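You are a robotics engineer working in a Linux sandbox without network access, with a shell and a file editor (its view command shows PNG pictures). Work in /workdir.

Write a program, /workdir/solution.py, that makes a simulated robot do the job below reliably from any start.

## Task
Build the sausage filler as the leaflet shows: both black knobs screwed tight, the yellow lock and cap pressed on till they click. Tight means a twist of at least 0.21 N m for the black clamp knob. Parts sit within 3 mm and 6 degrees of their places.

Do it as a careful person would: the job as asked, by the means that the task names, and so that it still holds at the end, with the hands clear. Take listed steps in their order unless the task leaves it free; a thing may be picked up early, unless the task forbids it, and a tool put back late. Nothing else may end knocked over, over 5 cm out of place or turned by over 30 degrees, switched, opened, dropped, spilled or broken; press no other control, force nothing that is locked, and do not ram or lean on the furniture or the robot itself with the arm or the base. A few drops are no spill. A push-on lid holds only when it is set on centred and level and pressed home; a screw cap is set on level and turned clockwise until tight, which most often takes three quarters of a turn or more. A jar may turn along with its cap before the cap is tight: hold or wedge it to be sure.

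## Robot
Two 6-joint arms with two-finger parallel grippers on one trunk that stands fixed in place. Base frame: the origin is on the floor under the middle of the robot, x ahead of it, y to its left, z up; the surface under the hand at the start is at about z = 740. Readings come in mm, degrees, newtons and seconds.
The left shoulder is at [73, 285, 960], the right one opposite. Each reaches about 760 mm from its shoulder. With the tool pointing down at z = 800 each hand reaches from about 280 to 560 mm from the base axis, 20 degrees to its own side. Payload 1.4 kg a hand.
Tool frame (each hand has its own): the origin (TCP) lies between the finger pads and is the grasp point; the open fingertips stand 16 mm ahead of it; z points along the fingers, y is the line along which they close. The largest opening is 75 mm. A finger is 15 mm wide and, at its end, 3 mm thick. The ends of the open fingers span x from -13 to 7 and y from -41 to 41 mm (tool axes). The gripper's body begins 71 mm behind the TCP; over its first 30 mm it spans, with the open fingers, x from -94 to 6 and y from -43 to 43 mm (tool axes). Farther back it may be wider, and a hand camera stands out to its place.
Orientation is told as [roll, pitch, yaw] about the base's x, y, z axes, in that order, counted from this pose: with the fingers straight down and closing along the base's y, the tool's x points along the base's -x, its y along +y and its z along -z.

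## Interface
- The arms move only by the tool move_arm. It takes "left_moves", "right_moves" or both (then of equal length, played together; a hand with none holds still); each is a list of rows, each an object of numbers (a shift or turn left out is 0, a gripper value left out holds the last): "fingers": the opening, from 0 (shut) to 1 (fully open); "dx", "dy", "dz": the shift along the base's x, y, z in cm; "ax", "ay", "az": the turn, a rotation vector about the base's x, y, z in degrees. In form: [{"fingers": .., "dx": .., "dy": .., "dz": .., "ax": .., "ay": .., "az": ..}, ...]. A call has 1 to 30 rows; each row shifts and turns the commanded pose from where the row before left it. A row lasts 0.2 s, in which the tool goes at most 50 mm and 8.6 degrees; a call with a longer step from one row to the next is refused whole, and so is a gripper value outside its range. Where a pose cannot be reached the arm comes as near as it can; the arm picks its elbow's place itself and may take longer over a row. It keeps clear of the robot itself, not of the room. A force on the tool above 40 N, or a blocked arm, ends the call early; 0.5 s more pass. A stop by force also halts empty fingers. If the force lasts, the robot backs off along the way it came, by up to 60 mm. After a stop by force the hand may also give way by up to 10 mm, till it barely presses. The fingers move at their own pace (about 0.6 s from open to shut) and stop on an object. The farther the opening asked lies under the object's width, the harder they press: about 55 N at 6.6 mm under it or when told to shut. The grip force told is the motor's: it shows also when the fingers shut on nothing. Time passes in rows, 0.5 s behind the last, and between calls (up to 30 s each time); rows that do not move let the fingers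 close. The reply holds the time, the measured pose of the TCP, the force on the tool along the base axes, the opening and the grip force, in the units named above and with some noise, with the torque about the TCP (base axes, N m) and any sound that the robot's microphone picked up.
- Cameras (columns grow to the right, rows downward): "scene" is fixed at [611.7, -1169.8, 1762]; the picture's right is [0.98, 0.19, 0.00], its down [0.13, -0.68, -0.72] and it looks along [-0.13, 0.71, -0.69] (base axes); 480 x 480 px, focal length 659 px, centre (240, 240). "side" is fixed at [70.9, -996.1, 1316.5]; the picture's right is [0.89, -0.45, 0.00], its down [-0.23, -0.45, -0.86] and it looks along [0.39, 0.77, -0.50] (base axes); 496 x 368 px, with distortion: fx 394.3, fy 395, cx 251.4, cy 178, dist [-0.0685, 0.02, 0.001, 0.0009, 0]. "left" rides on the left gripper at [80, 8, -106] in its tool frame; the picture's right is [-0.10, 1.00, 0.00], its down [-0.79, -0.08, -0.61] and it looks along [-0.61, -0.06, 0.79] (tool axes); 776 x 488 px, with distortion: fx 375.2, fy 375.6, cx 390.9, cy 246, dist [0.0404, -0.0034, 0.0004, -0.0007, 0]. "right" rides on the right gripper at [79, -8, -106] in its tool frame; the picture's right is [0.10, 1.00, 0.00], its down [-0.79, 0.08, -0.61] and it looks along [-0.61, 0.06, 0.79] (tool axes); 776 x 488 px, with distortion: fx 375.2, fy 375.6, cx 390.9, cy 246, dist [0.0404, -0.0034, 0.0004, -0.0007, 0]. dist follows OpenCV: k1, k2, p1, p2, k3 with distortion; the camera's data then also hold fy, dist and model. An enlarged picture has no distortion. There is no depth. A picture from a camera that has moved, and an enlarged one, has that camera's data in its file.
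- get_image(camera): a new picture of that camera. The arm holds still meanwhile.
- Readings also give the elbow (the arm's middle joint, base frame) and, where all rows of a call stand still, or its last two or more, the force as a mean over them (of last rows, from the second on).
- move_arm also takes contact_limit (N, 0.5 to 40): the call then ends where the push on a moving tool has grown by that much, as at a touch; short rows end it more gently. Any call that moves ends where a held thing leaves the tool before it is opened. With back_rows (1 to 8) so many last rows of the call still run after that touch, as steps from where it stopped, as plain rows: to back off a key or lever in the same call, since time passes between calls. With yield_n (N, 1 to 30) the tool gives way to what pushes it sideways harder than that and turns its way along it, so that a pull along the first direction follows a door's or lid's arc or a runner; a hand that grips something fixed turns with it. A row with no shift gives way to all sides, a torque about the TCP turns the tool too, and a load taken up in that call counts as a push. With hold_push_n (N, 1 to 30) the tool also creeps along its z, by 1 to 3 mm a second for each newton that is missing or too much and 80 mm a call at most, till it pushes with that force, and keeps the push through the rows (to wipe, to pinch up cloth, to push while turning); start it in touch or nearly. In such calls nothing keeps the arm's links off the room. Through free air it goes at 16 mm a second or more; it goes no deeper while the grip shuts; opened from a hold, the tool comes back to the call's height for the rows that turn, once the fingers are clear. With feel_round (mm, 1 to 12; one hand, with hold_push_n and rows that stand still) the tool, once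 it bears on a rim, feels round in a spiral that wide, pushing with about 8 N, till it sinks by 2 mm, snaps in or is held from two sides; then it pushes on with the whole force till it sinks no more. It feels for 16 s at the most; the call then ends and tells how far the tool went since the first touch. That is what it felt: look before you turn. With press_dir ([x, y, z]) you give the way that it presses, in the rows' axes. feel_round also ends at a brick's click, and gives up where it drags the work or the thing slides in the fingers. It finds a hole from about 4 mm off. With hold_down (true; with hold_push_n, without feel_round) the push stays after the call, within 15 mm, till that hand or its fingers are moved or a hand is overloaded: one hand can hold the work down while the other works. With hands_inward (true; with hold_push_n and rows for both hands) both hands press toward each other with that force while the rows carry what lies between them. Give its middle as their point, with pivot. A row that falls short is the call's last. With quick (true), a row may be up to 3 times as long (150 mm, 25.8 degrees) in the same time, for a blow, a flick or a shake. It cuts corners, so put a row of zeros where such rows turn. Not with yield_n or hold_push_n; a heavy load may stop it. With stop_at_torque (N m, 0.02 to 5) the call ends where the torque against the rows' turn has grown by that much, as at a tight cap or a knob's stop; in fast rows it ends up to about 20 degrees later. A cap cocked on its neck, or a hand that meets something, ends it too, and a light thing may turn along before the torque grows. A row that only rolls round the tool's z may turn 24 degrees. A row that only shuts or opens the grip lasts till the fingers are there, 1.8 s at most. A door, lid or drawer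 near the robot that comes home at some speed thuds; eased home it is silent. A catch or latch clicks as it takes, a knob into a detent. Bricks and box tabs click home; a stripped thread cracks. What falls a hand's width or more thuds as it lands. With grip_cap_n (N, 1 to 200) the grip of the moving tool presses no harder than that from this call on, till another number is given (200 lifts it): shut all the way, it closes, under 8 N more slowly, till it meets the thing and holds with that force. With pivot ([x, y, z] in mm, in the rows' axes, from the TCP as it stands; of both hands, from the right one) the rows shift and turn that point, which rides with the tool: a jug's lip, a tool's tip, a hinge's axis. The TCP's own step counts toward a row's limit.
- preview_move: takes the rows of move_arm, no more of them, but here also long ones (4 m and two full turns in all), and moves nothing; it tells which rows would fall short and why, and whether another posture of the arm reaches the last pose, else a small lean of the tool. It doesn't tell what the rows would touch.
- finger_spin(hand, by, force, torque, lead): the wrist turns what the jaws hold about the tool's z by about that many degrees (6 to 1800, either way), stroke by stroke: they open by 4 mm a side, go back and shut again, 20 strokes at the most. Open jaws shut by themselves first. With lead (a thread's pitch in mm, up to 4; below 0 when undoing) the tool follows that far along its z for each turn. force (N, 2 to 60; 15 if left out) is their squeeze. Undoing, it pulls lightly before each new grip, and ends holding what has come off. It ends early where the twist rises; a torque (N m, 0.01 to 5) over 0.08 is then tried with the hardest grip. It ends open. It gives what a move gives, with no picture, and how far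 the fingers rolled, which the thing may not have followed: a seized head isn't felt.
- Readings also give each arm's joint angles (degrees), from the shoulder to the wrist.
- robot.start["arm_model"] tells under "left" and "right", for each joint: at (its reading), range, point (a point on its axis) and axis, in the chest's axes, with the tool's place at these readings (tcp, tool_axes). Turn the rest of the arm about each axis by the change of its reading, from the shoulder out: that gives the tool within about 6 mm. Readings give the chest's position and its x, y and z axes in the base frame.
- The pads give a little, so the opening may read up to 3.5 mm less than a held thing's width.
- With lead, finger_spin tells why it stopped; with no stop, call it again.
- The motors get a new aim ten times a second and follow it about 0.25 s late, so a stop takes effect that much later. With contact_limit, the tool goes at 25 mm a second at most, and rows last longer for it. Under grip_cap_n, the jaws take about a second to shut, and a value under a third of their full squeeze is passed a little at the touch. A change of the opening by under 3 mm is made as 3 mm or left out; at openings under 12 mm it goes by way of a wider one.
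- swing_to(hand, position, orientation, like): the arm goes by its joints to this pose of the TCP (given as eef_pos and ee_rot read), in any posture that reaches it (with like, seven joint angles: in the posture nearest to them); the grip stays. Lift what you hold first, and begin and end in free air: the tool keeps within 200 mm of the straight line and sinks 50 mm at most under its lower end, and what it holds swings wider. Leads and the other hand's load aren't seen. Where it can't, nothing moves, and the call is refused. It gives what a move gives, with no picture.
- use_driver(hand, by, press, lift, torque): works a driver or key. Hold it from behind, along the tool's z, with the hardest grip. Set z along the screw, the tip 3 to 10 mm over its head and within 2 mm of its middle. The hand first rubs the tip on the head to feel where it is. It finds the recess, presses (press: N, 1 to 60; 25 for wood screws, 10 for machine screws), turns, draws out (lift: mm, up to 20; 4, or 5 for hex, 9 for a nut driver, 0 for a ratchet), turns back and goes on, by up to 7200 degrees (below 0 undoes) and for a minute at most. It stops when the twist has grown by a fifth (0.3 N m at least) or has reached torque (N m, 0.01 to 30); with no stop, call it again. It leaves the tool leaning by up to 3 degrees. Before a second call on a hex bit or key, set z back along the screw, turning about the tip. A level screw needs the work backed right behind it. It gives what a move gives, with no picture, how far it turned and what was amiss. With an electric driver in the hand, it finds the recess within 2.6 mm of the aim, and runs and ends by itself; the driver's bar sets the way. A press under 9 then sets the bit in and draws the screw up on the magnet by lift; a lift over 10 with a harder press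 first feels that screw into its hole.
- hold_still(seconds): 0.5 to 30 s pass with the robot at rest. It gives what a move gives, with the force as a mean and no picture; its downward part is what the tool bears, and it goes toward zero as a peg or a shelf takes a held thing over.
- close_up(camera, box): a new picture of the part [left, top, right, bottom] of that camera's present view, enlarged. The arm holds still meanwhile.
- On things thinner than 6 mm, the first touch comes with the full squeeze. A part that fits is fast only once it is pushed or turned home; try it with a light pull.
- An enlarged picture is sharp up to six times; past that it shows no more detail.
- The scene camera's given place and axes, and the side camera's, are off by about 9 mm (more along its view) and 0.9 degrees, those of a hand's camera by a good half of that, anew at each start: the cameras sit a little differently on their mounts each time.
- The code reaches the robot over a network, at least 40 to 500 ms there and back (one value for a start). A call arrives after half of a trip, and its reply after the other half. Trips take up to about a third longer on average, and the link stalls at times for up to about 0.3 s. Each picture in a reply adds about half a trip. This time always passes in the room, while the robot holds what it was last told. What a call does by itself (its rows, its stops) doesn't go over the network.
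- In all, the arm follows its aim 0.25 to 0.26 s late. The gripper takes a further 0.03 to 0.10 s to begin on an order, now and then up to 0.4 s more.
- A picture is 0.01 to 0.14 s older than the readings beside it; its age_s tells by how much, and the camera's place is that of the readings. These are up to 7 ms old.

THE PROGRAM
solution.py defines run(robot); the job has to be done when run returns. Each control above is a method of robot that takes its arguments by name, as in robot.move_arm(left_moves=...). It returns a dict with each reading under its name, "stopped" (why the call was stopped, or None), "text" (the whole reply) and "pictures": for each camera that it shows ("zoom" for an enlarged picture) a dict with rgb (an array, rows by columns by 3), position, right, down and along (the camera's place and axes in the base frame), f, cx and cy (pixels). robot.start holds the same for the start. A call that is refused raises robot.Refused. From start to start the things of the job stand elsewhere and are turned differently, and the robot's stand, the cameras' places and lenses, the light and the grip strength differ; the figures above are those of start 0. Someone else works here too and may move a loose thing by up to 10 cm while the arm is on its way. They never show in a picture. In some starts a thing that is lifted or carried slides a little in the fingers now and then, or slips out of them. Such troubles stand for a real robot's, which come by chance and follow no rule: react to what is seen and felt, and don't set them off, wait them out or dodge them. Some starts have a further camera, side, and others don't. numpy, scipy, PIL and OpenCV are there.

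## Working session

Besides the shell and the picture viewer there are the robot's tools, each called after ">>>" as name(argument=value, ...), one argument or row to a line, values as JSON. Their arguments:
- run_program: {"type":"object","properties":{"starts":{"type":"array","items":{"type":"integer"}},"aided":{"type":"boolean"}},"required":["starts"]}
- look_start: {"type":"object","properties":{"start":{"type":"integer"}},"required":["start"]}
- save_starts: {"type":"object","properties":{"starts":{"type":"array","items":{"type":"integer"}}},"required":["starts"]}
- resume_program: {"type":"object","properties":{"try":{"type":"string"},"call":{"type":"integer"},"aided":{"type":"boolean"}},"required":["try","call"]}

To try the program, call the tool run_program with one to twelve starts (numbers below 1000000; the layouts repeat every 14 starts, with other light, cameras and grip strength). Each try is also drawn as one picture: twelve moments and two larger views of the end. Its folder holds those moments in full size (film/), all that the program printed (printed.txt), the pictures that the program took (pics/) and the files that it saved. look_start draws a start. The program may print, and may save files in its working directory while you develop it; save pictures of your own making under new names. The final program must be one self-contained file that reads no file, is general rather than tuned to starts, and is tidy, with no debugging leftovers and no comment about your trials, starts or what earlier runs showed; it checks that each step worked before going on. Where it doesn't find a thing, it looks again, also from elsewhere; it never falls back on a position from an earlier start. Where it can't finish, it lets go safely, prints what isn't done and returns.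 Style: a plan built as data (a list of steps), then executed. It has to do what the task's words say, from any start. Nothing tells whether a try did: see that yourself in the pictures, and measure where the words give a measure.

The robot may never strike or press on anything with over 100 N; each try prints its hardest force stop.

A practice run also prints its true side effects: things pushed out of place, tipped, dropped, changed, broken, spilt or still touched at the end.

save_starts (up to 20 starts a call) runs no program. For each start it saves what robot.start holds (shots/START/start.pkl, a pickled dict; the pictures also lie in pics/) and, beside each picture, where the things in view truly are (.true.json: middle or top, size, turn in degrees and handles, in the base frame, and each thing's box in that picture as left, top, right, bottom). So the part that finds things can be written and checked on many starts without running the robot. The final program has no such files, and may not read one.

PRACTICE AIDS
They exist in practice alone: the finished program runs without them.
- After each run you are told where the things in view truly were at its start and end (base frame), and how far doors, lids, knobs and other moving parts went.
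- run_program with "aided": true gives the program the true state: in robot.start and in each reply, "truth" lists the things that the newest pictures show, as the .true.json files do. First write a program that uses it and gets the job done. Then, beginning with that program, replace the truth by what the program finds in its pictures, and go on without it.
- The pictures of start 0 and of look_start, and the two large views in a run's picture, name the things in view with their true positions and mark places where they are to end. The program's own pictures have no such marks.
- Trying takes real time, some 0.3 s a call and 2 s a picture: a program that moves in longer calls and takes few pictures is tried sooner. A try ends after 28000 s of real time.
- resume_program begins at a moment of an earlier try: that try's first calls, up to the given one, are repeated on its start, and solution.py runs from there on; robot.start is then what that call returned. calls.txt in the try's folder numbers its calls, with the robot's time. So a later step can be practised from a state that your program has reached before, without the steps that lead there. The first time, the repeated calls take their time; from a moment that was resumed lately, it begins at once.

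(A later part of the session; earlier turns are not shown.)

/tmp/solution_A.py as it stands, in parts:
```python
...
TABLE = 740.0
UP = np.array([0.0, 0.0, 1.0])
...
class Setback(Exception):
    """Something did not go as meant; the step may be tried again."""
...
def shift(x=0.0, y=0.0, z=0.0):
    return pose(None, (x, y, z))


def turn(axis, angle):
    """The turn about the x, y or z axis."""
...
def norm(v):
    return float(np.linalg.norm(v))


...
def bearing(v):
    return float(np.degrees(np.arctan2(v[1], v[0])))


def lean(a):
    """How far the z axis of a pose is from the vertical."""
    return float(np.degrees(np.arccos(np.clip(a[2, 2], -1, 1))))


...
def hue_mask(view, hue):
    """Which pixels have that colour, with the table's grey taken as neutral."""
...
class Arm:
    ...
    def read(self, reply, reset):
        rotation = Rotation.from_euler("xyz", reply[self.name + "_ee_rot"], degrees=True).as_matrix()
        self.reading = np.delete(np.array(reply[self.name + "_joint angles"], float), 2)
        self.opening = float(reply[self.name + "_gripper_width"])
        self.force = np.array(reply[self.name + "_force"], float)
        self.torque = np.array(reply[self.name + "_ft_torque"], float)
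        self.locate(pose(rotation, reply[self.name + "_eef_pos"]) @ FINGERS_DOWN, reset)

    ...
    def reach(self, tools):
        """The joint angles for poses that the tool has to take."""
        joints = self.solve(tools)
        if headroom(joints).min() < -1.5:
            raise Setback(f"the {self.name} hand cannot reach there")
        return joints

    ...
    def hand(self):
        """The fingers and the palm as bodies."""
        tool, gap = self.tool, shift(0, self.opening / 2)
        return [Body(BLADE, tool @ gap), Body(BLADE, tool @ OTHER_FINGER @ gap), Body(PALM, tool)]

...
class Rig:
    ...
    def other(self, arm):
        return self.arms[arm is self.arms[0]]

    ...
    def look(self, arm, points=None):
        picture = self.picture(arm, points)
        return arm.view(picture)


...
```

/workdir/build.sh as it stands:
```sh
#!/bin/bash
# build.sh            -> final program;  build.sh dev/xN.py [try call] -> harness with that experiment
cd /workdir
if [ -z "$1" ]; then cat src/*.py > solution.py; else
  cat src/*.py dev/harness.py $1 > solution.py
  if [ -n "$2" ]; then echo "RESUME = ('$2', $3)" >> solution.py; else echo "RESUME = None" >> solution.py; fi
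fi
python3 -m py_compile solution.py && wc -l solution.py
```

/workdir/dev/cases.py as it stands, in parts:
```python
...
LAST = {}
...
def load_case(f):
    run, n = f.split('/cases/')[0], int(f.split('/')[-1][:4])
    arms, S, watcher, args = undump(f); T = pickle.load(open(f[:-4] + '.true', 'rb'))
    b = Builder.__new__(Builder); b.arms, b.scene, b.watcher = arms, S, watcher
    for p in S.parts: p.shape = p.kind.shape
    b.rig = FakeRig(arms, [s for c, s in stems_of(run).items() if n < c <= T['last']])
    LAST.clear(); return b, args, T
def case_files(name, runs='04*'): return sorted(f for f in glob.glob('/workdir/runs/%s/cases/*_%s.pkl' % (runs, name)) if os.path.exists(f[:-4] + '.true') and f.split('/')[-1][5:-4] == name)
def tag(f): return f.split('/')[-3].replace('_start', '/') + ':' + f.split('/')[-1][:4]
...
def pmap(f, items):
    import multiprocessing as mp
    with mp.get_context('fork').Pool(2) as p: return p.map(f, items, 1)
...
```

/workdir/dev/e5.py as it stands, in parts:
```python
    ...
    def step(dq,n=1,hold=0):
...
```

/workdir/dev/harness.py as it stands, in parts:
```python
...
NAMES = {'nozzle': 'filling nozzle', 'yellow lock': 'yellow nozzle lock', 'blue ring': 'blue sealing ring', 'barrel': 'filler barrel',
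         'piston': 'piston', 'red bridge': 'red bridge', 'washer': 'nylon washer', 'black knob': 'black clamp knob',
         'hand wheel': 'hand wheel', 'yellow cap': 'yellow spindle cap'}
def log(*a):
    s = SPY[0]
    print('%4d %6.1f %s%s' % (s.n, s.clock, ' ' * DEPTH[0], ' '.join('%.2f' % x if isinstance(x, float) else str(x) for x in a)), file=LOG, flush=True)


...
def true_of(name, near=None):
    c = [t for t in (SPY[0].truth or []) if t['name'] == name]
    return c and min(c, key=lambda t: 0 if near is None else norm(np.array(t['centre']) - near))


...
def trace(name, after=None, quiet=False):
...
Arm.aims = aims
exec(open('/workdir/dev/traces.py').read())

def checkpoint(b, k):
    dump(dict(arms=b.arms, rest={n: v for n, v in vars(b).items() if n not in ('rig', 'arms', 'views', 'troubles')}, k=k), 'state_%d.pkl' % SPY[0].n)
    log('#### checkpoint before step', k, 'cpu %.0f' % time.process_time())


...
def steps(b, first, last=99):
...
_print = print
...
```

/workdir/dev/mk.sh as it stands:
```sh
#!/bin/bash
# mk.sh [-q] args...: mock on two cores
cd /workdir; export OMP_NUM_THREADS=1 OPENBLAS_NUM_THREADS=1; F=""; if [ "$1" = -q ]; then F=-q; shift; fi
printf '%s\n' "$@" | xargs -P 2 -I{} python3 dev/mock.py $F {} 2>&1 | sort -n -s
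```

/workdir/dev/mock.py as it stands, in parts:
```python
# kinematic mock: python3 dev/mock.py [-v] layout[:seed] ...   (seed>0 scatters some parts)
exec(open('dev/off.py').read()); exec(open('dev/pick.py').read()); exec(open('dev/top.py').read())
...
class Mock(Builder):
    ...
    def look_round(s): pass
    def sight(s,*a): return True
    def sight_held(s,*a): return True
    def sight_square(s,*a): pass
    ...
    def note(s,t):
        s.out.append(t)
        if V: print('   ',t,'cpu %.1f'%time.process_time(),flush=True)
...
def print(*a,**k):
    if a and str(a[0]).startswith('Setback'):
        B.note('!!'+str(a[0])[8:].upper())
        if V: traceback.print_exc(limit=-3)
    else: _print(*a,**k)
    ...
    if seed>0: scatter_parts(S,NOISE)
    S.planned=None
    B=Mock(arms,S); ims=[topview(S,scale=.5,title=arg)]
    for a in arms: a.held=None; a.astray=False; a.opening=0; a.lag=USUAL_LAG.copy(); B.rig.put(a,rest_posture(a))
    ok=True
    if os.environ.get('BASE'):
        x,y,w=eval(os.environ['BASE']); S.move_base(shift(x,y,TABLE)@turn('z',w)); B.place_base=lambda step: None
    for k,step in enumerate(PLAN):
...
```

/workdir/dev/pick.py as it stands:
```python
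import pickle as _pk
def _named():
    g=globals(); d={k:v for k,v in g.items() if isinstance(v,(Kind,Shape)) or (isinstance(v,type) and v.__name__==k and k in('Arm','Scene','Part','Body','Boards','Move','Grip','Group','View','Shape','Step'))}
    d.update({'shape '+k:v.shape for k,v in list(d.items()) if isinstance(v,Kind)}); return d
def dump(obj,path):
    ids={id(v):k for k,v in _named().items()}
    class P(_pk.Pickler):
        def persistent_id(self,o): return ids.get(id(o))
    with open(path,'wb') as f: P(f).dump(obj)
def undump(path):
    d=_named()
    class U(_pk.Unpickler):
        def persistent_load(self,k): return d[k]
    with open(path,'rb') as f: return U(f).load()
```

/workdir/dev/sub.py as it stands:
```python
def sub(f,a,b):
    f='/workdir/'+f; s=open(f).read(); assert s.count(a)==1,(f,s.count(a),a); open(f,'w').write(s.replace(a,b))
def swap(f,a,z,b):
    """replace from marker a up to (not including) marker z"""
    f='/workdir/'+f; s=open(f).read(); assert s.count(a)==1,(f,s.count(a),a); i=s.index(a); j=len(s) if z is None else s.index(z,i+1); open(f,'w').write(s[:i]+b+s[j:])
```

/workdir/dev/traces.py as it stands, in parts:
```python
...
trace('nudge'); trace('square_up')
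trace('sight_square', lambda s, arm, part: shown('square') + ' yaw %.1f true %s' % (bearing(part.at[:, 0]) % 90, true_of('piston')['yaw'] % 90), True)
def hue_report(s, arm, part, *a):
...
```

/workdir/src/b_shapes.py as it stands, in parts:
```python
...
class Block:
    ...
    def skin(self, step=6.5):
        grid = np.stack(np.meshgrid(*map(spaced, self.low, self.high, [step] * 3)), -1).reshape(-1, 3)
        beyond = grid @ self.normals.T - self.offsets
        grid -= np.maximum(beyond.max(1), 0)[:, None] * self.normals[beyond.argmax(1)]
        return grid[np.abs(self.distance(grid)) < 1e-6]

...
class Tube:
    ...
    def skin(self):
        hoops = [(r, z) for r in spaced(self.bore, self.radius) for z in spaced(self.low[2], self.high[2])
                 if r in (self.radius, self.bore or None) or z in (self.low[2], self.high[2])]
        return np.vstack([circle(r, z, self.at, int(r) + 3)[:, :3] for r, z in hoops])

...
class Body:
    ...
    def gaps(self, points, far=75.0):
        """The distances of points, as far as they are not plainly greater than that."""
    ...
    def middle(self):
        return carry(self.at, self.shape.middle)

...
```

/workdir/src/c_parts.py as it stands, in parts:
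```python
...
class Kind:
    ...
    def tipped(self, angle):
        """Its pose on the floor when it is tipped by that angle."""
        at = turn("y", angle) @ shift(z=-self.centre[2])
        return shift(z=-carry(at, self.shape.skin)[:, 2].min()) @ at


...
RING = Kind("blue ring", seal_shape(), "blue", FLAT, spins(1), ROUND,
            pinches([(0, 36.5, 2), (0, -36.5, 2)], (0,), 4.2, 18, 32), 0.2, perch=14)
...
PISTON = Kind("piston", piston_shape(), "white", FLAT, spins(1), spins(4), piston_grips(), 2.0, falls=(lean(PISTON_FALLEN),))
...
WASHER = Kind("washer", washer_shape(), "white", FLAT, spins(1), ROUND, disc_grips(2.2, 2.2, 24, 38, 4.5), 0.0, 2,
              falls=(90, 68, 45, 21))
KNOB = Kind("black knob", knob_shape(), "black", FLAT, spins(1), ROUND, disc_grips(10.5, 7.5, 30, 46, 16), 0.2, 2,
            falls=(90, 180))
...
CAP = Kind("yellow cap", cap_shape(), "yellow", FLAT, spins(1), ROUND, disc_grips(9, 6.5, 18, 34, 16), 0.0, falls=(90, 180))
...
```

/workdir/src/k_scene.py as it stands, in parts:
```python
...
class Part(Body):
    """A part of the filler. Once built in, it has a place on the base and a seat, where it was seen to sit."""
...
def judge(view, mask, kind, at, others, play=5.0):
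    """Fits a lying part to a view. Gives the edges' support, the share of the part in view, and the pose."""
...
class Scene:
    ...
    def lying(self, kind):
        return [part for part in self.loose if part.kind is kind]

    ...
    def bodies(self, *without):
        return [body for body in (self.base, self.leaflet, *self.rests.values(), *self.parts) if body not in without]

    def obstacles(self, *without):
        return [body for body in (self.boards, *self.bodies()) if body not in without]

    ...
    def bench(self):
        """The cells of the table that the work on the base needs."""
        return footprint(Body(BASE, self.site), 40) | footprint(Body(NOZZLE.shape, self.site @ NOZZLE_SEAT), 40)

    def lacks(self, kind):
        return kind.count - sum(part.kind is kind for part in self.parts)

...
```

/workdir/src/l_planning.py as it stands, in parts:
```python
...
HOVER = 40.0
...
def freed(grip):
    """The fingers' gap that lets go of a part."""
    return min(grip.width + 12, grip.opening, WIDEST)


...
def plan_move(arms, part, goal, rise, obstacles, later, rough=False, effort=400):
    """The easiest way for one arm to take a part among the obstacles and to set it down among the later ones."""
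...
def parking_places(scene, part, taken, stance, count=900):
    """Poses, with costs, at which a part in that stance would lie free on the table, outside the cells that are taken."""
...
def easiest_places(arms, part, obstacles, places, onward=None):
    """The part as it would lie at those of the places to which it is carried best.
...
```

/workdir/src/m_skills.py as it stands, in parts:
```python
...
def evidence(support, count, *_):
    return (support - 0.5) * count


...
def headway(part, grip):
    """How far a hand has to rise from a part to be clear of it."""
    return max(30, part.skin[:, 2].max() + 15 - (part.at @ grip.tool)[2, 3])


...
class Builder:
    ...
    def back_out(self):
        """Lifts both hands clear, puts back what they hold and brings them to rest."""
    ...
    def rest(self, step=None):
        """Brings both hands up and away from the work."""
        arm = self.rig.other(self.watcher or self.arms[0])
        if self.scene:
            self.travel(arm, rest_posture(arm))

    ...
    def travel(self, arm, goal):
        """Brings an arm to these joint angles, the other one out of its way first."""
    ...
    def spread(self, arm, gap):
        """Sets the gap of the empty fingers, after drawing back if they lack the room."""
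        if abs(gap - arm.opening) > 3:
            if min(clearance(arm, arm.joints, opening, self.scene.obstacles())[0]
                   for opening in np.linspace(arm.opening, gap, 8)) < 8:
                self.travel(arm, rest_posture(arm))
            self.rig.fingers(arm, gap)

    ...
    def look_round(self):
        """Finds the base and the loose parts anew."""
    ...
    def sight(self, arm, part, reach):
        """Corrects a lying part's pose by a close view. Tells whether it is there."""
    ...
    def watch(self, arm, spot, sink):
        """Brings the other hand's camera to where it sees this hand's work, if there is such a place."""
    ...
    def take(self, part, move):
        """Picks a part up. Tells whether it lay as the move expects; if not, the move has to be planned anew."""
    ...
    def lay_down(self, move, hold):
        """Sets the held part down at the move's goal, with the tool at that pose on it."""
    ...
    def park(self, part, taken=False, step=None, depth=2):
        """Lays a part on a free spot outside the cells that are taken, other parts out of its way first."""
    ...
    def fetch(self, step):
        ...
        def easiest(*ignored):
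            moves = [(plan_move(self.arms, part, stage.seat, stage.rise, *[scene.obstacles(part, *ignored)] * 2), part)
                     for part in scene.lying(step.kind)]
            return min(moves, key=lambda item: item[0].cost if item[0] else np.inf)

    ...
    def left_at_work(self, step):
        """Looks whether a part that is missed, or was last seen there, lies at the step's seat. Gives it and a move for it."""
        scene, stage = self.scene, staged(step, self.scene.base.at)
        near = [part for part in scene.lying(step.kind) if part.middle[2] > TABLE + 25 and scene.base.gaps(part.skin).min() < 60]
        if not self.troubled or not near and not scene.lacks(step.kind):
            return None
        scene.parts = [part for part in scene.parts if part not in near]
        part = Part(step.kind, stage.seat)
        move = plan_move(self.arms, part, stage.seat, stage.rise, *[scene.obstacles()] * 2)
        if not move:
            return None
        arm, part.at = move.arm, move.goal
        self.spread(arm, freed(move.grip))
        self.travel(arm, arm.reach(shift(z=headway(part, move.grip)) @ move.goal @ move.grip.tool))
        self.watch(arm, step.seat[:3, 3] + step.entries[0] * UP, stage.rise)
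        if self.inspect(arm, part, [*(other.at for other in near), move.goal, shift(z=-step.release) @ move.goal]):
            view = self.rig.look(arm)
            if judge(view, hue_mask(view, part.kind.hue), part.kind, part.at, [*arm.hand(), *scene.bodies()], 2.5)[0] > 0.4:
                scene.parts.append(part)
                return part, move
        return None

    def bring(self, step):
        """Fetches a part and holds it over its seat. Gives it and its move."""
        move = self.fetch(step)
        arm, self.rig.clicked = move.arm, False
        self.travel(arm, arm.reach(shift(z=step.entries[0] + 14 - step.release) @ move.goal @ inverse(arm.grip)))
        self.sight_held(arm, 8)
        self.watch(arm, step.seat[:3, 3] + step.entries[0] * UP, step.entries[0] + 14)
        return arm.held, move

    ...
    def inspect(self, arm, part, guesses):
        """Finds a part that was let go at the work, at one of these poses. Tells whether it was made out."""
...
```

```bash
cd /workdir && export OMP_NUM_THREADS=1 OPENBLAS_NUM_THREADS=1 && python3 - <<'E'
exec(open('dev/sub.py').read())
M='src/m_skills.py'
swap(M,'''        near = [part for part in scene.lying(step.kind) if part.middle[2]''','''    def bring(self, step):''','''        near = [part for part in scene.lying(step.kind) if scene.base.gaps(part.skin).min() < 60
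                and part.middle[2] > TABLE + 25 and part.skin[:, 2].min() > TABLE + 8]
        if not self.troubled or not near and not scene.lacks(step.kind):
            return None
        scene.parts = [part for part in scene.parts if part not in near]
        part = Part(step.kind, stage.seat)
        move = plan_move(self.arms, part, stage.seat, stage.rise, *[scene.obstacles()] * 2)
        if not move:
            return None
        arm, part.at = move.arm, move.goal
        move.grip.cost += 0.5
        self.spread(arm, freed(move.grip))
        self.travel(arm, arm.reach(shift(z=headway(part, move.grip)) @ move.goal @ move.grip.tool))
        self.watch(arm, step.seat[:3, 3] + step.entries[0] * UP, stage.rise)
        if not self.inspect(arm, part, [*(other.at for other in near), move.goal, shift(z=-step.release) @ move.goal]):
            return None
        if part.kind is RING:
            view = self.rig.look(arm)
            if judge(view, hue_mask(view, RING.hue), RING, part.at, [*arm.hand(), *scene.bodies()], 2.5)[0] < 0.4:
                return None
        part.stance = part.at
        scene.parts.append(part)
        return (part, move) if norm((part.at - move.goal)[:2, 3]) < 30 else None

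''')
E
cat > /tmp/p2.py <<'E'
exec(open('/workdir/dev/cases.py').read())
fs=case_files('sight','04[3-8]*')
def kindof(f):
    arms,S,w,args=undump(f); return args[1].kind.name, args[-1]
K=dict(zip(fs,pmap(kindof,fs)))
P=[f for f in fs if K[f][0] in ('washer','black knob','yellow cap') and K[f][1]>10]
print(len(P))
_os=other_stances
def one(f):
    b,args,T=load_case(f); arm,part=args[:2]; R=[]
    def os_(*a):
        first=LAST['refits'][-1]; R.append(first); r=list(_os(*a)); R.extend((x[0],x[1],round(lean(x[2]))) for x in r); return r
    globals()['other_stances']=os_
    l0=lean(part.at); t0=time.process_time(); ok=b.sight(arm,part,args[-1])
    return dict(f=f,kind=part.kind.name,ok=ok,l0=l0,l=lean(part.at),tilt=T['tilt'],R=R,e=part.middle-T['abs'] if T['abs'] is not None else np.zeros(3),cpu=time.process_time()-t0)
res=pmap(one,P); pickle.dump(res,open('/tmp/r2.pkl','wb'))
for k in ('washer','black knob','yellow cap'):
    rs=[r for r in res if r['kind']==k]; print(k,len(rs),'cpu',np.mean([r['cpu'] for r in rs]).round(1),'fails',sum(not r['ok'] for r in rs),'err',np.percentile([norm(r['e'][:2]) for r in rs if r['ok']],[50,90,100]))
    rs.sort(key=lambda r:-(max([evidence(*x) for x in r['R'][1:]]+[-9])-1.15*evidence(*r['R'][0])))
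    for r in rs[:12]: print('  ',tag(r['f']),r['ok'],'%.0f>%.0f true %s'%(r['l0'],r['l'],r['tilt']),r['e'],' '.join('%.2f/%d'%x[:2]+('@%d'%x[2] if len(x)>2 else '') for x in r['R']))
E
time python3 /tmp/p2.py
```

```text
293
washer 106 cpu 1.4 fails 1 err [2.4 4.9 6.4]
   043/34:0708 True 0>22 true 22 [-0.2 -2.6  0.3] 0.33/106 0.42/107@90 0.59/102@70 0.43/98@46 0.98/104@22
   043/34:0676 True 0>22 true 22 [-0.8 -3.1  0.5] 0.34/107 0.39/108@90 0.57/102@71 0.46/98@46 0.98/104@22
   043/34:0642 True 0>22 true 22 [-0.7 -3.6  0.4] 0.38/107 0.41/107@90 0.56/102@70 0.42/97@45 0.98/104@22
   046/44:0609 False 0>0 true 0 [10.5 92.4 -0. ] 0.02/108 0.40/98@90 0.20/97@69 0.16/105@45 0.13/111@20
   046/48:0540 True 0>23 true 22 [-0.2 -0.5  0.9] 0.49/107 0.48/107@90 0.64/108@65 0.68/113@41 0.95/108@23
   043/34:0107 True 0>0 true 0 [ 1.  -0.3  1.1] 0.89/108 0.40/91@90 0.51/108@69 0.48/112@43 0.93/108@1
   046/50:0075 True 0>0 true 0 [-1.  -0.9  0.5] 0.94/108 0.44/104@90 0.54/108@65 0.59/108@61 0.95/108@0
   048/60:0626 True 0>0 true 0 [ 1.  -2.1 -0.2] 0.91/106 0.45/108@90 0.45/104@70 0.36/117@44 0.92/107@1
   046/44:0454 True 0>0 true 0 [-1.9 -4.8  1.1] 0.91/108 0.49/106@90 0.55/108@77 0.46/117@44 0.93/107@1
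   046/48:0094 True 0>0 true 0 [ 0.  -0.6  0.4] 0.92/108 0.46/104@90 0.52/108@68 0.60/108@61 0.93/108@0
   048/60:0151 True 0>0 true 0 [0.1 0.5 0.9] 0.93/108 0.41/105@90 0.52/107@66 0.58/109@62 0.93/108@2
   043/32:0124 True 0>0 true 0 [1.  2.8 0.1] 0.92/107 0.52/108@90 0.43/102@70 0.36/111@46 0.93/106@1
black knob 139 cpu 0.7 fails 2 err [3.1 5.6 8.5]
   048/57:0059 False 0>0 true 0 [-86.2  38.3   0.5] 0.00/122
   046/53:0714 False 0>0 true 0 [-9.1 60.9  0.5] 0.05/122
   048/67:0074 True 0>0 true 0 [-0.  -6.1  0.8] 0.93/123 0.60/123@90 0.78/163@180
   048/67:0724 True 0>0 true 0 [ 0.  -6.1  0.5] 0.92/123 0.66/163@90 0.76/162@180
   048/58:0671 True 0>0 true 0 [-4.1  2.7  0.3] 0.93/105 0.65/148@90 0.72/150@180
   048/67:0535 True 0>0 true 0 [-0.4 -5.9  0.8] 0.92/123 0.63/123@90 0.73/163@180
   043/39:0071 True 0>0 true 0 [-0.5 -5.9  0.1] 0.93/122 0.60/162@90 0.74/163@180
   048/69:0073 True 0>0 true 0 [-1.7 -3.4 -1.1] 0.94/122 0.59/153@90 0.74/162@180
   043/41:1201 True 0>0 true 0 [-1.4 -3.2 -0.9] 0.92/123 0.64/123@90 0.73/163@180
   048/67:0720 True 0>0 true 0 [-1.3 -4.7  0.4] 0.91/122 0.58/149@90 0.71/162@180
   048/67:0707 True 0>0 true 0 [-2.4 -4.9  0.3] 0.89/121 0.58/150@90 0.69/162@180
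   043/29:0793 True 0>0 true 0 [ 0.4 -0.7 -0.7] 0.95/123 0.67/162@90 0.74/162@180
yellow cap 48 cpu 0.6 fails 0 err [2.8 5.  6.2]
   043/33:1090 True 0>0 true 0 [4.  0.2 2.2] 0.91/60 0.73/90@90 0.70/90@180
   048/60:1118 True 0>0 true 0 [ 2.  -3.4  1.4] 0.97/66 0.70/66@90 0.79/90@180
   048/61:0092 True 0>0 true 0 [4.6 1.5 3.1] 0.92/61 0.72/90@90 0.67/90@180
   046/43:1161 True 0>0 true 0 [ 2.6 -0.6 -0.7] 0.92/66 0.69/90@90 0.74/89@180
   046/42:0075 True 0>0 true 0 [ 1.9 -2.1 -0.7] 0.96/65 0.65/66@90 0.76/90@180
   048/67:0935 True 0>0 true 0 [ 1.5 -4.3 -0.5] 0.96/66 0.72/66@90 0.76/89@180
   043/29:0998 True 0>0 true 0 [ 2.1 -0.1 -1.8] 0.97/66 0.68/90@90 0.76/89@180
   046/42:0088 True 0>0 true 0 [ 2.4 -4.4 -0.1] 0.97/66 0.65/90@90 0.76/89@180
   046/46:0138 True 0>0 true 0 [ 0.5 -0.1 -0.5] 0.96/65 0.62/66@90 0.74/89@180
   046/46:1126 True 0>0 true 0 [ 1.5  0.1 -0.9] 0.97/66 0.68/90@90 0.75/90@180
   048/66:0090 True 0>0 true 0 [-0.3  1.3  0.1] 0.98/66 0.63/65@90 0.76/90@180
   043/38:0070 True 0>0 true 0 [-0.3  1.4 -1. ] 0.97/66 0.65/90@90 0.75/89@180
real	2m24.382s
user	4m28.543s
sys	0m12.507s
```

```bash
cd /workdir && python3 - <<'E'
exec(open('dev/sub.py').read())
sub('dev/mock.py','''    def sight(s,*a): return True
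''','''    def sight(s,arm,part,*a):
        if part.kind.small and part.kind.falls:
            l=lean(part.at); to=0 if l<50 else 90 if l<135 else 180
            if abs(l-to)>5:
                yaw=bearing(part.at[:,2]); part.stance=part.at=shift(*part.middle[:2],TABLE)@turn('z',yaw+NOISE.normal(0,10))@part.kind.tipped(to); s.note('>%d'%to)
        return True
''')
sub('dev/mock.py','''    S.planned=None
''','''    S.planned=None
    if os.environ.get('FALL'):
        for p in S.parts:
            if p.kind.small and p.kind.falls or p.kind is PISTON and os.environ['FALL']=='2':
                p.stance=p.at=shift(*p.middle[:2],TABLE)@turn('z',NOISE.uniform(0,360))@p.kind.tipped(NOISE.choice(p.kind.falls[:1 if p.kind is WASHER else 2]))
''')
E
time FALL=1 dev/mk.sh 0 1 2 3
```

```text
0 OK cpu 48 sim 962: park lock(r 1.9), park cap(l 7.1), >90, pull r 137, @(405,-77|-31), nozzle r41>34 c4.3, lock r26>64 c3.9, ring l34>34 c2.6, barrel l34>34 c3.9, piston l41>41 c4.1, bridge r26>26 c5.1, park washer(r 5.9), >0, washer r26>26 c1.9, park washer(r 5.8), >0, washer r18>18 c1.5, park knob(r 7.5), >90, park knob(r 6.2), >0, knob r26>26 c1.9, turn r145, park knob(r 6.3), >0, knob r18>18 c1.5, turn r185, wheel r18>18 c2.4, park cap(l 6.0), >0, cap l34>34 c2.8
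1 OK cpu 54 sim 1057: park knob(r 6.5), >90, park lock(l 1.8), pull l 66, @(578,61|124), pull r 237, @(415,70|59), park nozzle(l 3.8), nozzle l11>18 c3.0, lock l26>64 c3.0, ring l41>41 c2.8, barrel l53>53 c5.5, piston l41>41 c3.8, bridge r53>53 c9.7, park wheel(r 2.3), washer r37>53 c7.3, park washer(r 6.2), >0, washer r18>18 c1.7, park knob(r 5.5), park knob(r 5.7), >0, knob r41>41 c4.2, turn l165, park knob(r 6.3), >90, park knob(r 6.0), >0, knob r18>18 c1.7, turn r165, wheel r34>34 c4.8, park cap(r 6.6), >0, cap r34>34 c3.1
2 OK cpu 50 sim 995: park washer(r 8.8), nozzle r16>15 c3.0, park lock(l 2.3), lock r36>54 c4.7, ring l41>41 c4.2, barrel r47>47 c4.8, piston r53>53 c5.9, bridge r10>10 c2.3, park washer(r 6.1), >0, washer r18>18 c1.6, park washer(r 6.9), >0, washer r26>26 c2.5, park knob(r 10.1), >90, park knob(l 6.0), knob l37>53 c6.9, turn r175, park knob(r 6.1), park wheel(r 2.3), knob r37>53 c3.6, turn r195, wheel r18>18 c2.0, park cap(r 6.2), >90, park cap(r 6.4), >0, cap r18>18 c1.5
3 OK cpu 55 sim 1053: park knob(l 7.2), >90, pull r 74, @(440,-161|-84), nozzle r48>41 c4.5, park lock(l 4.5), lock l26>64 c7.5, ring l34>34 c4.6, barrel r34>34 c3.0, piston r34>34 c3.2, bridge r24>24 c5.9, park washer(r 6.6), washer r37>53 c4.7, park washer(r 5.6), >0, washer r18>18 c1.8, park knob(l 4.3), >0, park knob(l 1.3), knob r18>18 c1.6, turn r185, park knob(r 6.5), park knob(r 6.7), >0, knob r18>18 c1.8, turn r165, wheel r18>18 c2.5, park cap(r 6.2), >90, park cap(r 6.3), >0, cap r26>26 c1.7
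real	1m53.532s
user	3m27.755s
sys	0m3.195s
```

```bash
cd /workdir && cat dev/x6.py && python3 - <<'E'
exec(open('dev/sub.py').read())
sub('src/m_skills.py','''            moves = [(plan_move(self.arms, part, stage.seat, stage.rise, *[scene.obstacles(part, *ignored)] * 2), part)
                     for part in scene.lying(step.kind)]''','''            moves = [(not part.toppled and plan_move(self.arms, part, stage.seat, stage.rise,
                                                     *[scene.obstacles(part, *ignored)] * 2), part)
                     for part in scene.lying(step.kind)]''')
sub('dev/traces.py',"trace('sight_square', lambda s, arm, part: ","trace('sight_square', lambda s, arm, part, *a: ")
E
cat > dev/x7.py <<'E'
ATTEMPTS = 3
def topple(b, part, angle):
    S = b.scene
    for _ in range(5):
        obst = S.obstacles()
        places = parking_places(S, part, S.bench(), part.kind.tipped(angle))
        move = next(filter(None, (plan_move(b.arms, part, laid.at, HOVER, obst, S.obstacles(part), True) for laid in easiest_places(b.arms, part, obst, places))), None)
        if move and b.take(part, move):
            b.lay_down(move, move.grip.tool); return
        if not move:
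            if part.toppled: raise Setback('no toppling')
            b.park(part)
def tilts(): return [(t['name'][-6:], t.get('tilt'), t['centre']) for t in SPY[0].truth or [] if t['name'] in ('nylon washer', 'black clamp knob', 'yellow spindle cap')]
def guarded(b, f, *a):
    try: f(*a); return True
    except b.troubles as e:
        print('Setback: %s' % e); b.back_out(); b.look_round()
def experiment(b, first):
    if first == 0: steps(b, 0, 1)
    S = b.scene
    if first <= 1:
        near = lambda kind: min((p for p in S.lying(kind) if not p.toppled), key=lambda p: min(norm(p.middle - a.shoulder) for a in b.arms))
        k = near(KNOB)
        if guarded(b, topple, b, k, 84): guarded(b, topple, b, k, 158)
        guarded(b, topple, b, near(CAP), 84)
        guarded(b, topple, b, near(WASHER), 90)
        guarded(b, topple, b, near(KNOB), 84)
        b.rest(); checkpoint(b, 2)
    S.parts = [p for p in S.parts if p.kind not in (KNOB, CAP, WASHER)]
    b.look_round()
    _print('found', [(p.kind.name[-4:], round(lean(p.at))) for p in S.parts if p.kind in (KNOB, CAP, WASHER)]); log('#### truth', tilts())
    for kind in (KNOB, CAP, WASHER):
        for i in range(kind.count):
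            n = 0
            for _ in range(8):
                L = sorted((p for p in S.lying(kind) if not getattr(p, 'done', False)), key=lambda p: not p.toppled)
                if not L: break
                p = L[0]; n += 1
                if guarded(b, b.park, p) and not p.toppled: p.done = True; break
            t = true_of(NAMES[kind.name], p.middle)
            _print(kind.name, 'parks', n, 'lean %.0f true %s' % (lean(p.at), t and t.get('tilt')))
    b.rest()
E
./build.sh dev/x7.py
```

```text
ATTEMPTS = 3
def experiment(b, first):
    steps(b, first)
3310 solution.py
```

>>> run_program(
  starts=[0,1,3,6,8,11],
  aided=true,
)

```text
start 0: the program ran to its end; ended at 883 s after 375 calls; force stops 0; side effects: none; picture: runs/050_start0/film.png
truly, at the start (base frame, mm): sausage filler base middle [525.0, -126.0, 841.0], turned -24.0 degrees; filling nozzle middle [523.0, 26.0, 753.0], turned -100.0 degrees; blue sealing ring middle [420.0, 264.0, 756.0], turned -80.0 degrees; filler barrel middle [641.0, 125.0, 795.0], turned 160.0 degrees; piston middle [631.0, 299.0, 829.0], turned 65.0 degrees; red bridge middle [580.0, -393.0, 761.0], turned -79.0 degrees; nylon washer middle [453.0, -368.0, 742.0], turned 61.0 degrees; nylon washer middle [318.0, -423.0, 742.0], turned 117.0 degrees; hand wheel middle [402.0, -561.0, 747.0], turned 2.0 degrees; yellow nozzle lock middle [297.0, -84.0, 746.0], turned 175.0 degrees; black clamp knob middle [373.0, -207.0, 748.0], turned 1.0 degrees; black clamp knob middle [638.0, -260.0, 748.0], turned -173.0 degrees; yellow spindle cap middle [344.0, -153.0, 748.0], turned -119.0 degrees; washer rest middle [390.0, -290.0, 747.0], turned -90.0 degrees; nozzle rest middle [430.0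, 70.0, 748.0], turned -90.0 degrees; lock rest middle [390.0, 160.0, 746.0], turned -90.0 degrees
truly, at the end (base frame, mm): 
found [('knob', 0), (' cap', 0), ('sher', 0), ('knob', 90), ('sher', 90)]
black knob parks 1 lean 0 true 0
black knob parks 1 lean 0 true []
yellow cap parks 1 lean 0 true []
249 the washer cannot be moved
283 the washer cannot be moved
309 the washer cannot be moved
washer parks 4 lean 0 true []
washer parks 1 lean 0 true []
calls 375 clock 882 cpu 202

start 1: the program ran to its end; ended at 639 s after 300 calls; force stops 0; side effects: none; picture: runs/050_start1/film.png
truly, at the start (base frame, mm): sausage filler base middle [628.0, 18.0, 841.0], turned 117.0 degrees; filling nozzle middle [362.0, 250.0, 753.0], turned -151.0 degrees; blue sealing ring middle [472.0, 436.0, 756.0], turned -92.0 degrees; filler barrel middle [711.0, 269.0, 795.0], turned -87.0 degrees; piston middle [603.0, 468.0, 829.0], turned 171.0 degrees; red bridge middle [690.0, -201.0, 761.0], turned -94.0 degrees; nylon washer middle [390.0, -120.0, 742.0], turned 51.0 degrees; nylon washer middle [349.0, -279.0, 742.0], turned -119.0 degrees; hand wheel middle [462.0, -336.0, 747.0], turned -156.0 degrees; yellow nozzle lock middle [385.0, 143.0, 746.0], turned 2.0 degrees; black clamp knob middle [409.0, -39.0, 748.0], turned -16.0 degrees; black clamp knob middle [517.0, -130.0, 748.0], turned 10.0 degrees; yellow spindle cap middle [524.0, -224.0, 748.0], turned -111.0 degrees; washer rest middle [440.0, -140.0, 747.0], turned -90.0 degrees; nozzle rest middle [480.0, 220.0, 748.0], turned -90.0 degrees; lock rest middle [440.0, 310.0, 746.0], turned -90.0 degrees
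truly, at the end (base frame, mm): sausage filler base middle [628.0, 18.0, 841.0], turned 117.0 degrees; filling nozzle middle [362.0, 250.0, 753.0], turned -151.0 degrees; blue sealing ring middle [472.0, 436.0, 756.0], turned -92.0 degrees; filler barrel middle [711.0, 269.0, 795.0], turned -87.0 degrees; piston middle [603.0, 468.0, 829.0], turned 171.0 degrees; red bridge middle [690.0, -201.0, 761.0], turned -94.0 degrees; nylon washer middle [360.0, -90.0, 742.0], turned 61.0 degrees; nylon washer middle [387.0, -445.0, 742.0], turned -175.0 degrees; hand wheel middle [462.0, -336.0, 747.0], turned -156.0 degrees; yellow nozzle lock middle [385.0, 143.0, 746.0], turned 2.0 degrees; black clamp knob middle [375.0, -4.0, 748.0], turned 1.0 degrees; black clamp knob middle [490.0, -500.0, 748.0], turned -10.0 degrees; yellow spindle cap middle [560.0, -218.0, 748.0], turned -50.0 degrees; seal board middle [472.0, 436.0, 747.0], turned -92.0 degrees; lock rest middle [440.0, 310.0, 746.0], turned -90.0 degrees
found [(' cap', 0), ('sher', 0), ('knob', 0), ('sher', 90), ('knob', 90)]
black knob parks 1 lean 0 true 180
black knob parks 1 lean 0 true 180
yellow cap parks 1 lean 0 true 0
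washer parks 1 lean 0 true 0
washer parks 1 lean 0 true 0
calls 300 clock 638 cpu 112

start 3: the program ran to its end; ended at 849 s after 363 calls; force stops 0; side effects: none; picture: runs/050_start3/film.png
truly, at the start (base frame, mm): sausage filler base middle [385.0, -169.0, 841.0], turned -104.0 degrees; filling nozzle middle [314.0, 267.0, 753.0], turned -23.0 degrees; blue sealing ring middle [416.0, 243.0, 756.0], turned -92.0 degrees; filler barrel middle [506.0, 56.0, 795.0], turned -116.0 degrees; piston middle [601.0, -206.0, 829.0], turned -39.0 degrees; red bridge middle [531.0, -411.0, 761.0], turned -95.0 degrees; nylon washer middle [261.0, -321.0, 742.0], turned -47.0 degrees; nylon washer middle [352.0, -494.0, 742.0], turned -95.0 degrees; hand wheel middle [475.0, -564.0, 747.0], turned 86.0 degrees; yellow nozzle lock middle [644.0, 170.0, 746.0], turned -9.0 degrees; black clamp knob middle [257.0, -181.0, 748.0], turned -107.0 degrees; black clamp knob middle [636.0, -338.0, 748.0], turned -21.0 degrees; yellow spindle cap middle [355.0, -419.0, 748.0], turned 120.0 degrees; lock rest middle [340.0, 110.0, 746.0], turned -90.0 degrees; nozzle rest middle [380.0, 20.0, 748.0], turned -90.0 degrees; washer rest middle [340.0, -340.0, 747.0], turned -90.0 degrees
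truly, at the end (base frame, mm): 
75 no toppling
found [(' cap', 0), ('sher', 0), ('sher', 90), ('knob', 90), ('knob', 90)]
black knob parks 1 lean 0 true 0
black knob parks 1 lean 0 true 0
yellow cap parks 2 lean 0 true []
289 the washer is not where it was
washer parks 2 lean 0 true []
washer parks 1 lean 0 true []
calls 363 clock 849 cpu 140

start 6: the program ran to its end; ended at 626 s after 294 calls; force stops 0; side effects: none; picture: runs/050_start6/film.png
truly, at the start (base frame, mm): sausage filler base middle [577.0, -36.0, 841.0], turned 105.0 degrees; filling nozzle middle [304.0, -78.0, 753.0], turned 175.0 degrees; blue sealing ring middle [344.0, 358.0, 756.0], turned -107.0 degrees; filler barrel middle [586.0, 172.0, 795.0], turned -57.0 degrees; piston middle [529.0, 322.0, 829.0], turned -133.0 degrees; red bridge middle [572.0, -250.0, 761.0], turned -103.0 degrees; nylon washer middle [320.0, 13.0, 746.0], turned 7.0 degrees; nylon washer middle [440.0, -92.0, 742.0], turned -21.0 degrees; hand wheel middle [369.0, -391.0, 747.0], turned -180.0 degrees; yellow nozzle lock middle [423.0, 220.0, 746.0], turned -128.0 degrees; black clamp knob middle [478.0, -283.0, 748.0], turned 123.0 degrees; black clamp knob middle [417.0, -40.0, 748.0], turned -69.0 degrees; yellow spindle cap middle [515.0, -463.0, 748.0], turned -138.0 degrees; washer rest middle [340.0, -240.0, 747.0], turned -90.0 degrees; nozzle rest middle [329.0, 45.0, 748.0], turned -107.0 degrees; lock rest middle [340.0, 210.0, 746.0], turned -90.0 degrees
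truly, at the end (base frame, mm): 
found [('knob', 0), (' cap', 0), ('sher', 0), ('knob', 90), ('sher', 90)]
black knob parks 1 lean 0 true []
black knob parks 1 lean 0 true 180
yellow cap parks 1 lean 0 true 0
washer parks 1 lean 13 true []
washer parks 1 lean 0 true []
calls 294 clock 625 cpu 132

start 8: the program ran to its end; ended at 1122 s after 506 calls; force stops 0; side effects: none; picture: runs/050_start8/film.png
truly, at the start (base frame, mm): sausage filler base middle [532.0, -52.0, 841.0], turned 114.0 degrees; filling nozzle middle [357.0, -88.0, 753.0], turned 135.0 degrees; blue sealing ring middle [363.0, 319.0, 756.0], turned -94.0 degrees; filler barrel middle [723.0, 117.0, 795.0], turned 129.0 degrees; piston middle [525.0, 323.0, 829.0], turned -74.0 degrees; red bridge middle [503.0, -338.0, 761.0], turned -93.0 degrees; nylon washer middle [280.0, -36.0, 742.0], turned -109.0 degrees; nylon washer middle [370.0, 3.0, 742.0], turned -152.0 degrees; hand wheel middle [300.0, -469.0, 747.0], turned -148.0 degrees; yellow nozzle lock middle [236.0, -105.0, 746.0], turned -86.0 degrees; black clamp knob middle [248.0, -207.0, 748.0], turned 2.0 degrees; black clamp knob middle [387.0, -373.0, 748.0], turned -171.0 degrees; yellow spindle cap middle [599.0, -259.0, 748.0], turned -20.0 degrees; washer rest middle [340.0, -240.0, 747.0], turned -90.0 degrees; nozzle rest middle [380.0, 120.0, 748.0], turned -90.0 degrees; lock rest middle [340.0, 210.0, 746.0], turned -90.0 degrees
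truly, at the end (base frame, mm): sausage filler base middle [532.0, -52.0, 841.0], turned 114.0 degrees; filling nozzle middle [357.0, -88.0, 753.0], turned 135.0 degrees; blue sealing ring middle [363.0, 319.0, 756.0], turned -94.0 degrees; filler barrel middle [723.0, 117.0, 795.0], turned 129.0 degrees; piston middle [525.0, 323.0, 829.0], turned -74.0 degrees; red bridge middle [503.0, -338.0, 761.0], turned -93.0 degrees; nylon washer middle [335.0, 518.0, 742.0], turned 94.0 degrees; nylon washer middle [274.0, 43.0, 742.0], turned -163.0 degrees; hand wheel middle [300.0, -469.0, 747.0], turned -148.0 degrees; yellow nozzle lock middle [236.0, -105.0, 746.0], turned -86.0 degrees; black clamp knob middle [481.0, 521.0, 748.0], turned -86.0 degrees; black clamp knob middle [370.0, -368.0, 755.0], turned -60.0 degrees; yellow spindle cap middle [428.0, -590.0, 748.0], turned 53.0 degrees; seal board middle [363.0, 319.0, 747.0], turned -94.0 degrees; washer rest middle [340.0, -240.0, 747.0], turned -90.0 degrees; lock rest middle [340.0, 210.0, 746.0], turned -90.0 degrees
73 no toppling
found [(' cap', 0), ('sher', 0), ('sher', 90), ('knob', 90), ('knob', 90)]
black knob parks 1 lean 0 true 0
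black knob parks 8 lean 90 true 90
yellow cap parks 1 lean 0 true 180
washer parks 1 lean 1 true 0
washer parks 1 lean 0 true 0
calls 506 clock 1122 cpu 168

start 11: the program ran to its end; ended at 1580 s after 712 calls; force stops 0; side effects: none; picture: runs/050_start11/film.png
truly, at the start (base frame, mm): sausage filler base middle [414.0, -232.0, 841.0], turned -88.0 degrees; filling nozzle middle [267.0, -185.0, 753.0], turned 42.0 degrees; blue sealing ring middle [415.0, 120.0, 756.0], turned -56.0 degrees; filler barrel middle [607.0, 8.0, 795.0], turned -25.0 degrees; piston middle [462.0, -57.0, 829.0], turned 9.0 degrees; red bridge middle [426.0, -445.0, 761.0], turned -114.0 degrees; nylon washer middle [534.0, -494.0, 742.0], turned 170.0 degrees; nylon washer middle [251.0, -303.0, 742.0], turned -11.0 degrees; hand wheel middle [494.0, -610.0, 747.0], turned -102.0 degrees; yellow nozzle lock middle [219.0, 112.0, 746.0], turned -56.0 degrees; black clamp knob middle [201.0, -453.0, 748.0], turned -109.0 degrees; black clamp knob middle [600.0, -172.0, 748.0], turned -68.0 degrees; yellow spindle cap middle [344.0, -391.0, 748.0], turned 19.0 degrees; washer rest middle [290.0, -390.0, 747.0], turned -90.0 degrees; nozzle rest middle [330.0, -30.0, 748.0], turned -90.0 degrees; lock rest middle [290.0, 60.0, 746.0], turned -90.0 degrees
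truly, at the end (base frame, mm): 
found [('knob', 0), (' cap', 0), ('sher', 0), ('sher', 90), ('knob', 90)]
black knob parks 1 lean 0 true 0
black knob parks 1 lean 0 true []
yellow cap parks 1 lean 0 true []
282 the washer cannot be moved
314 the washer cannot be moved
340 the washer cannot be moved
366 the washer cannot be moved
392 the washer cannot be moved
418 the washer cannot be moved
444 the washer cannot be moved
470 the washer cannot be moved
washer parks 8 lean 90 true []
496 the washer cannot be moved
524 the washer cannot be moved
550 the washer cannot be moved
578 the washer cannot be moved
604 the washer cannot be moved
630 the washer cannot be moved
656 the washer cannot be moved
682 the washer cannot be moved
washer parks 8 lean 90 true []
calls 712 clock 1580 cpu 204
```

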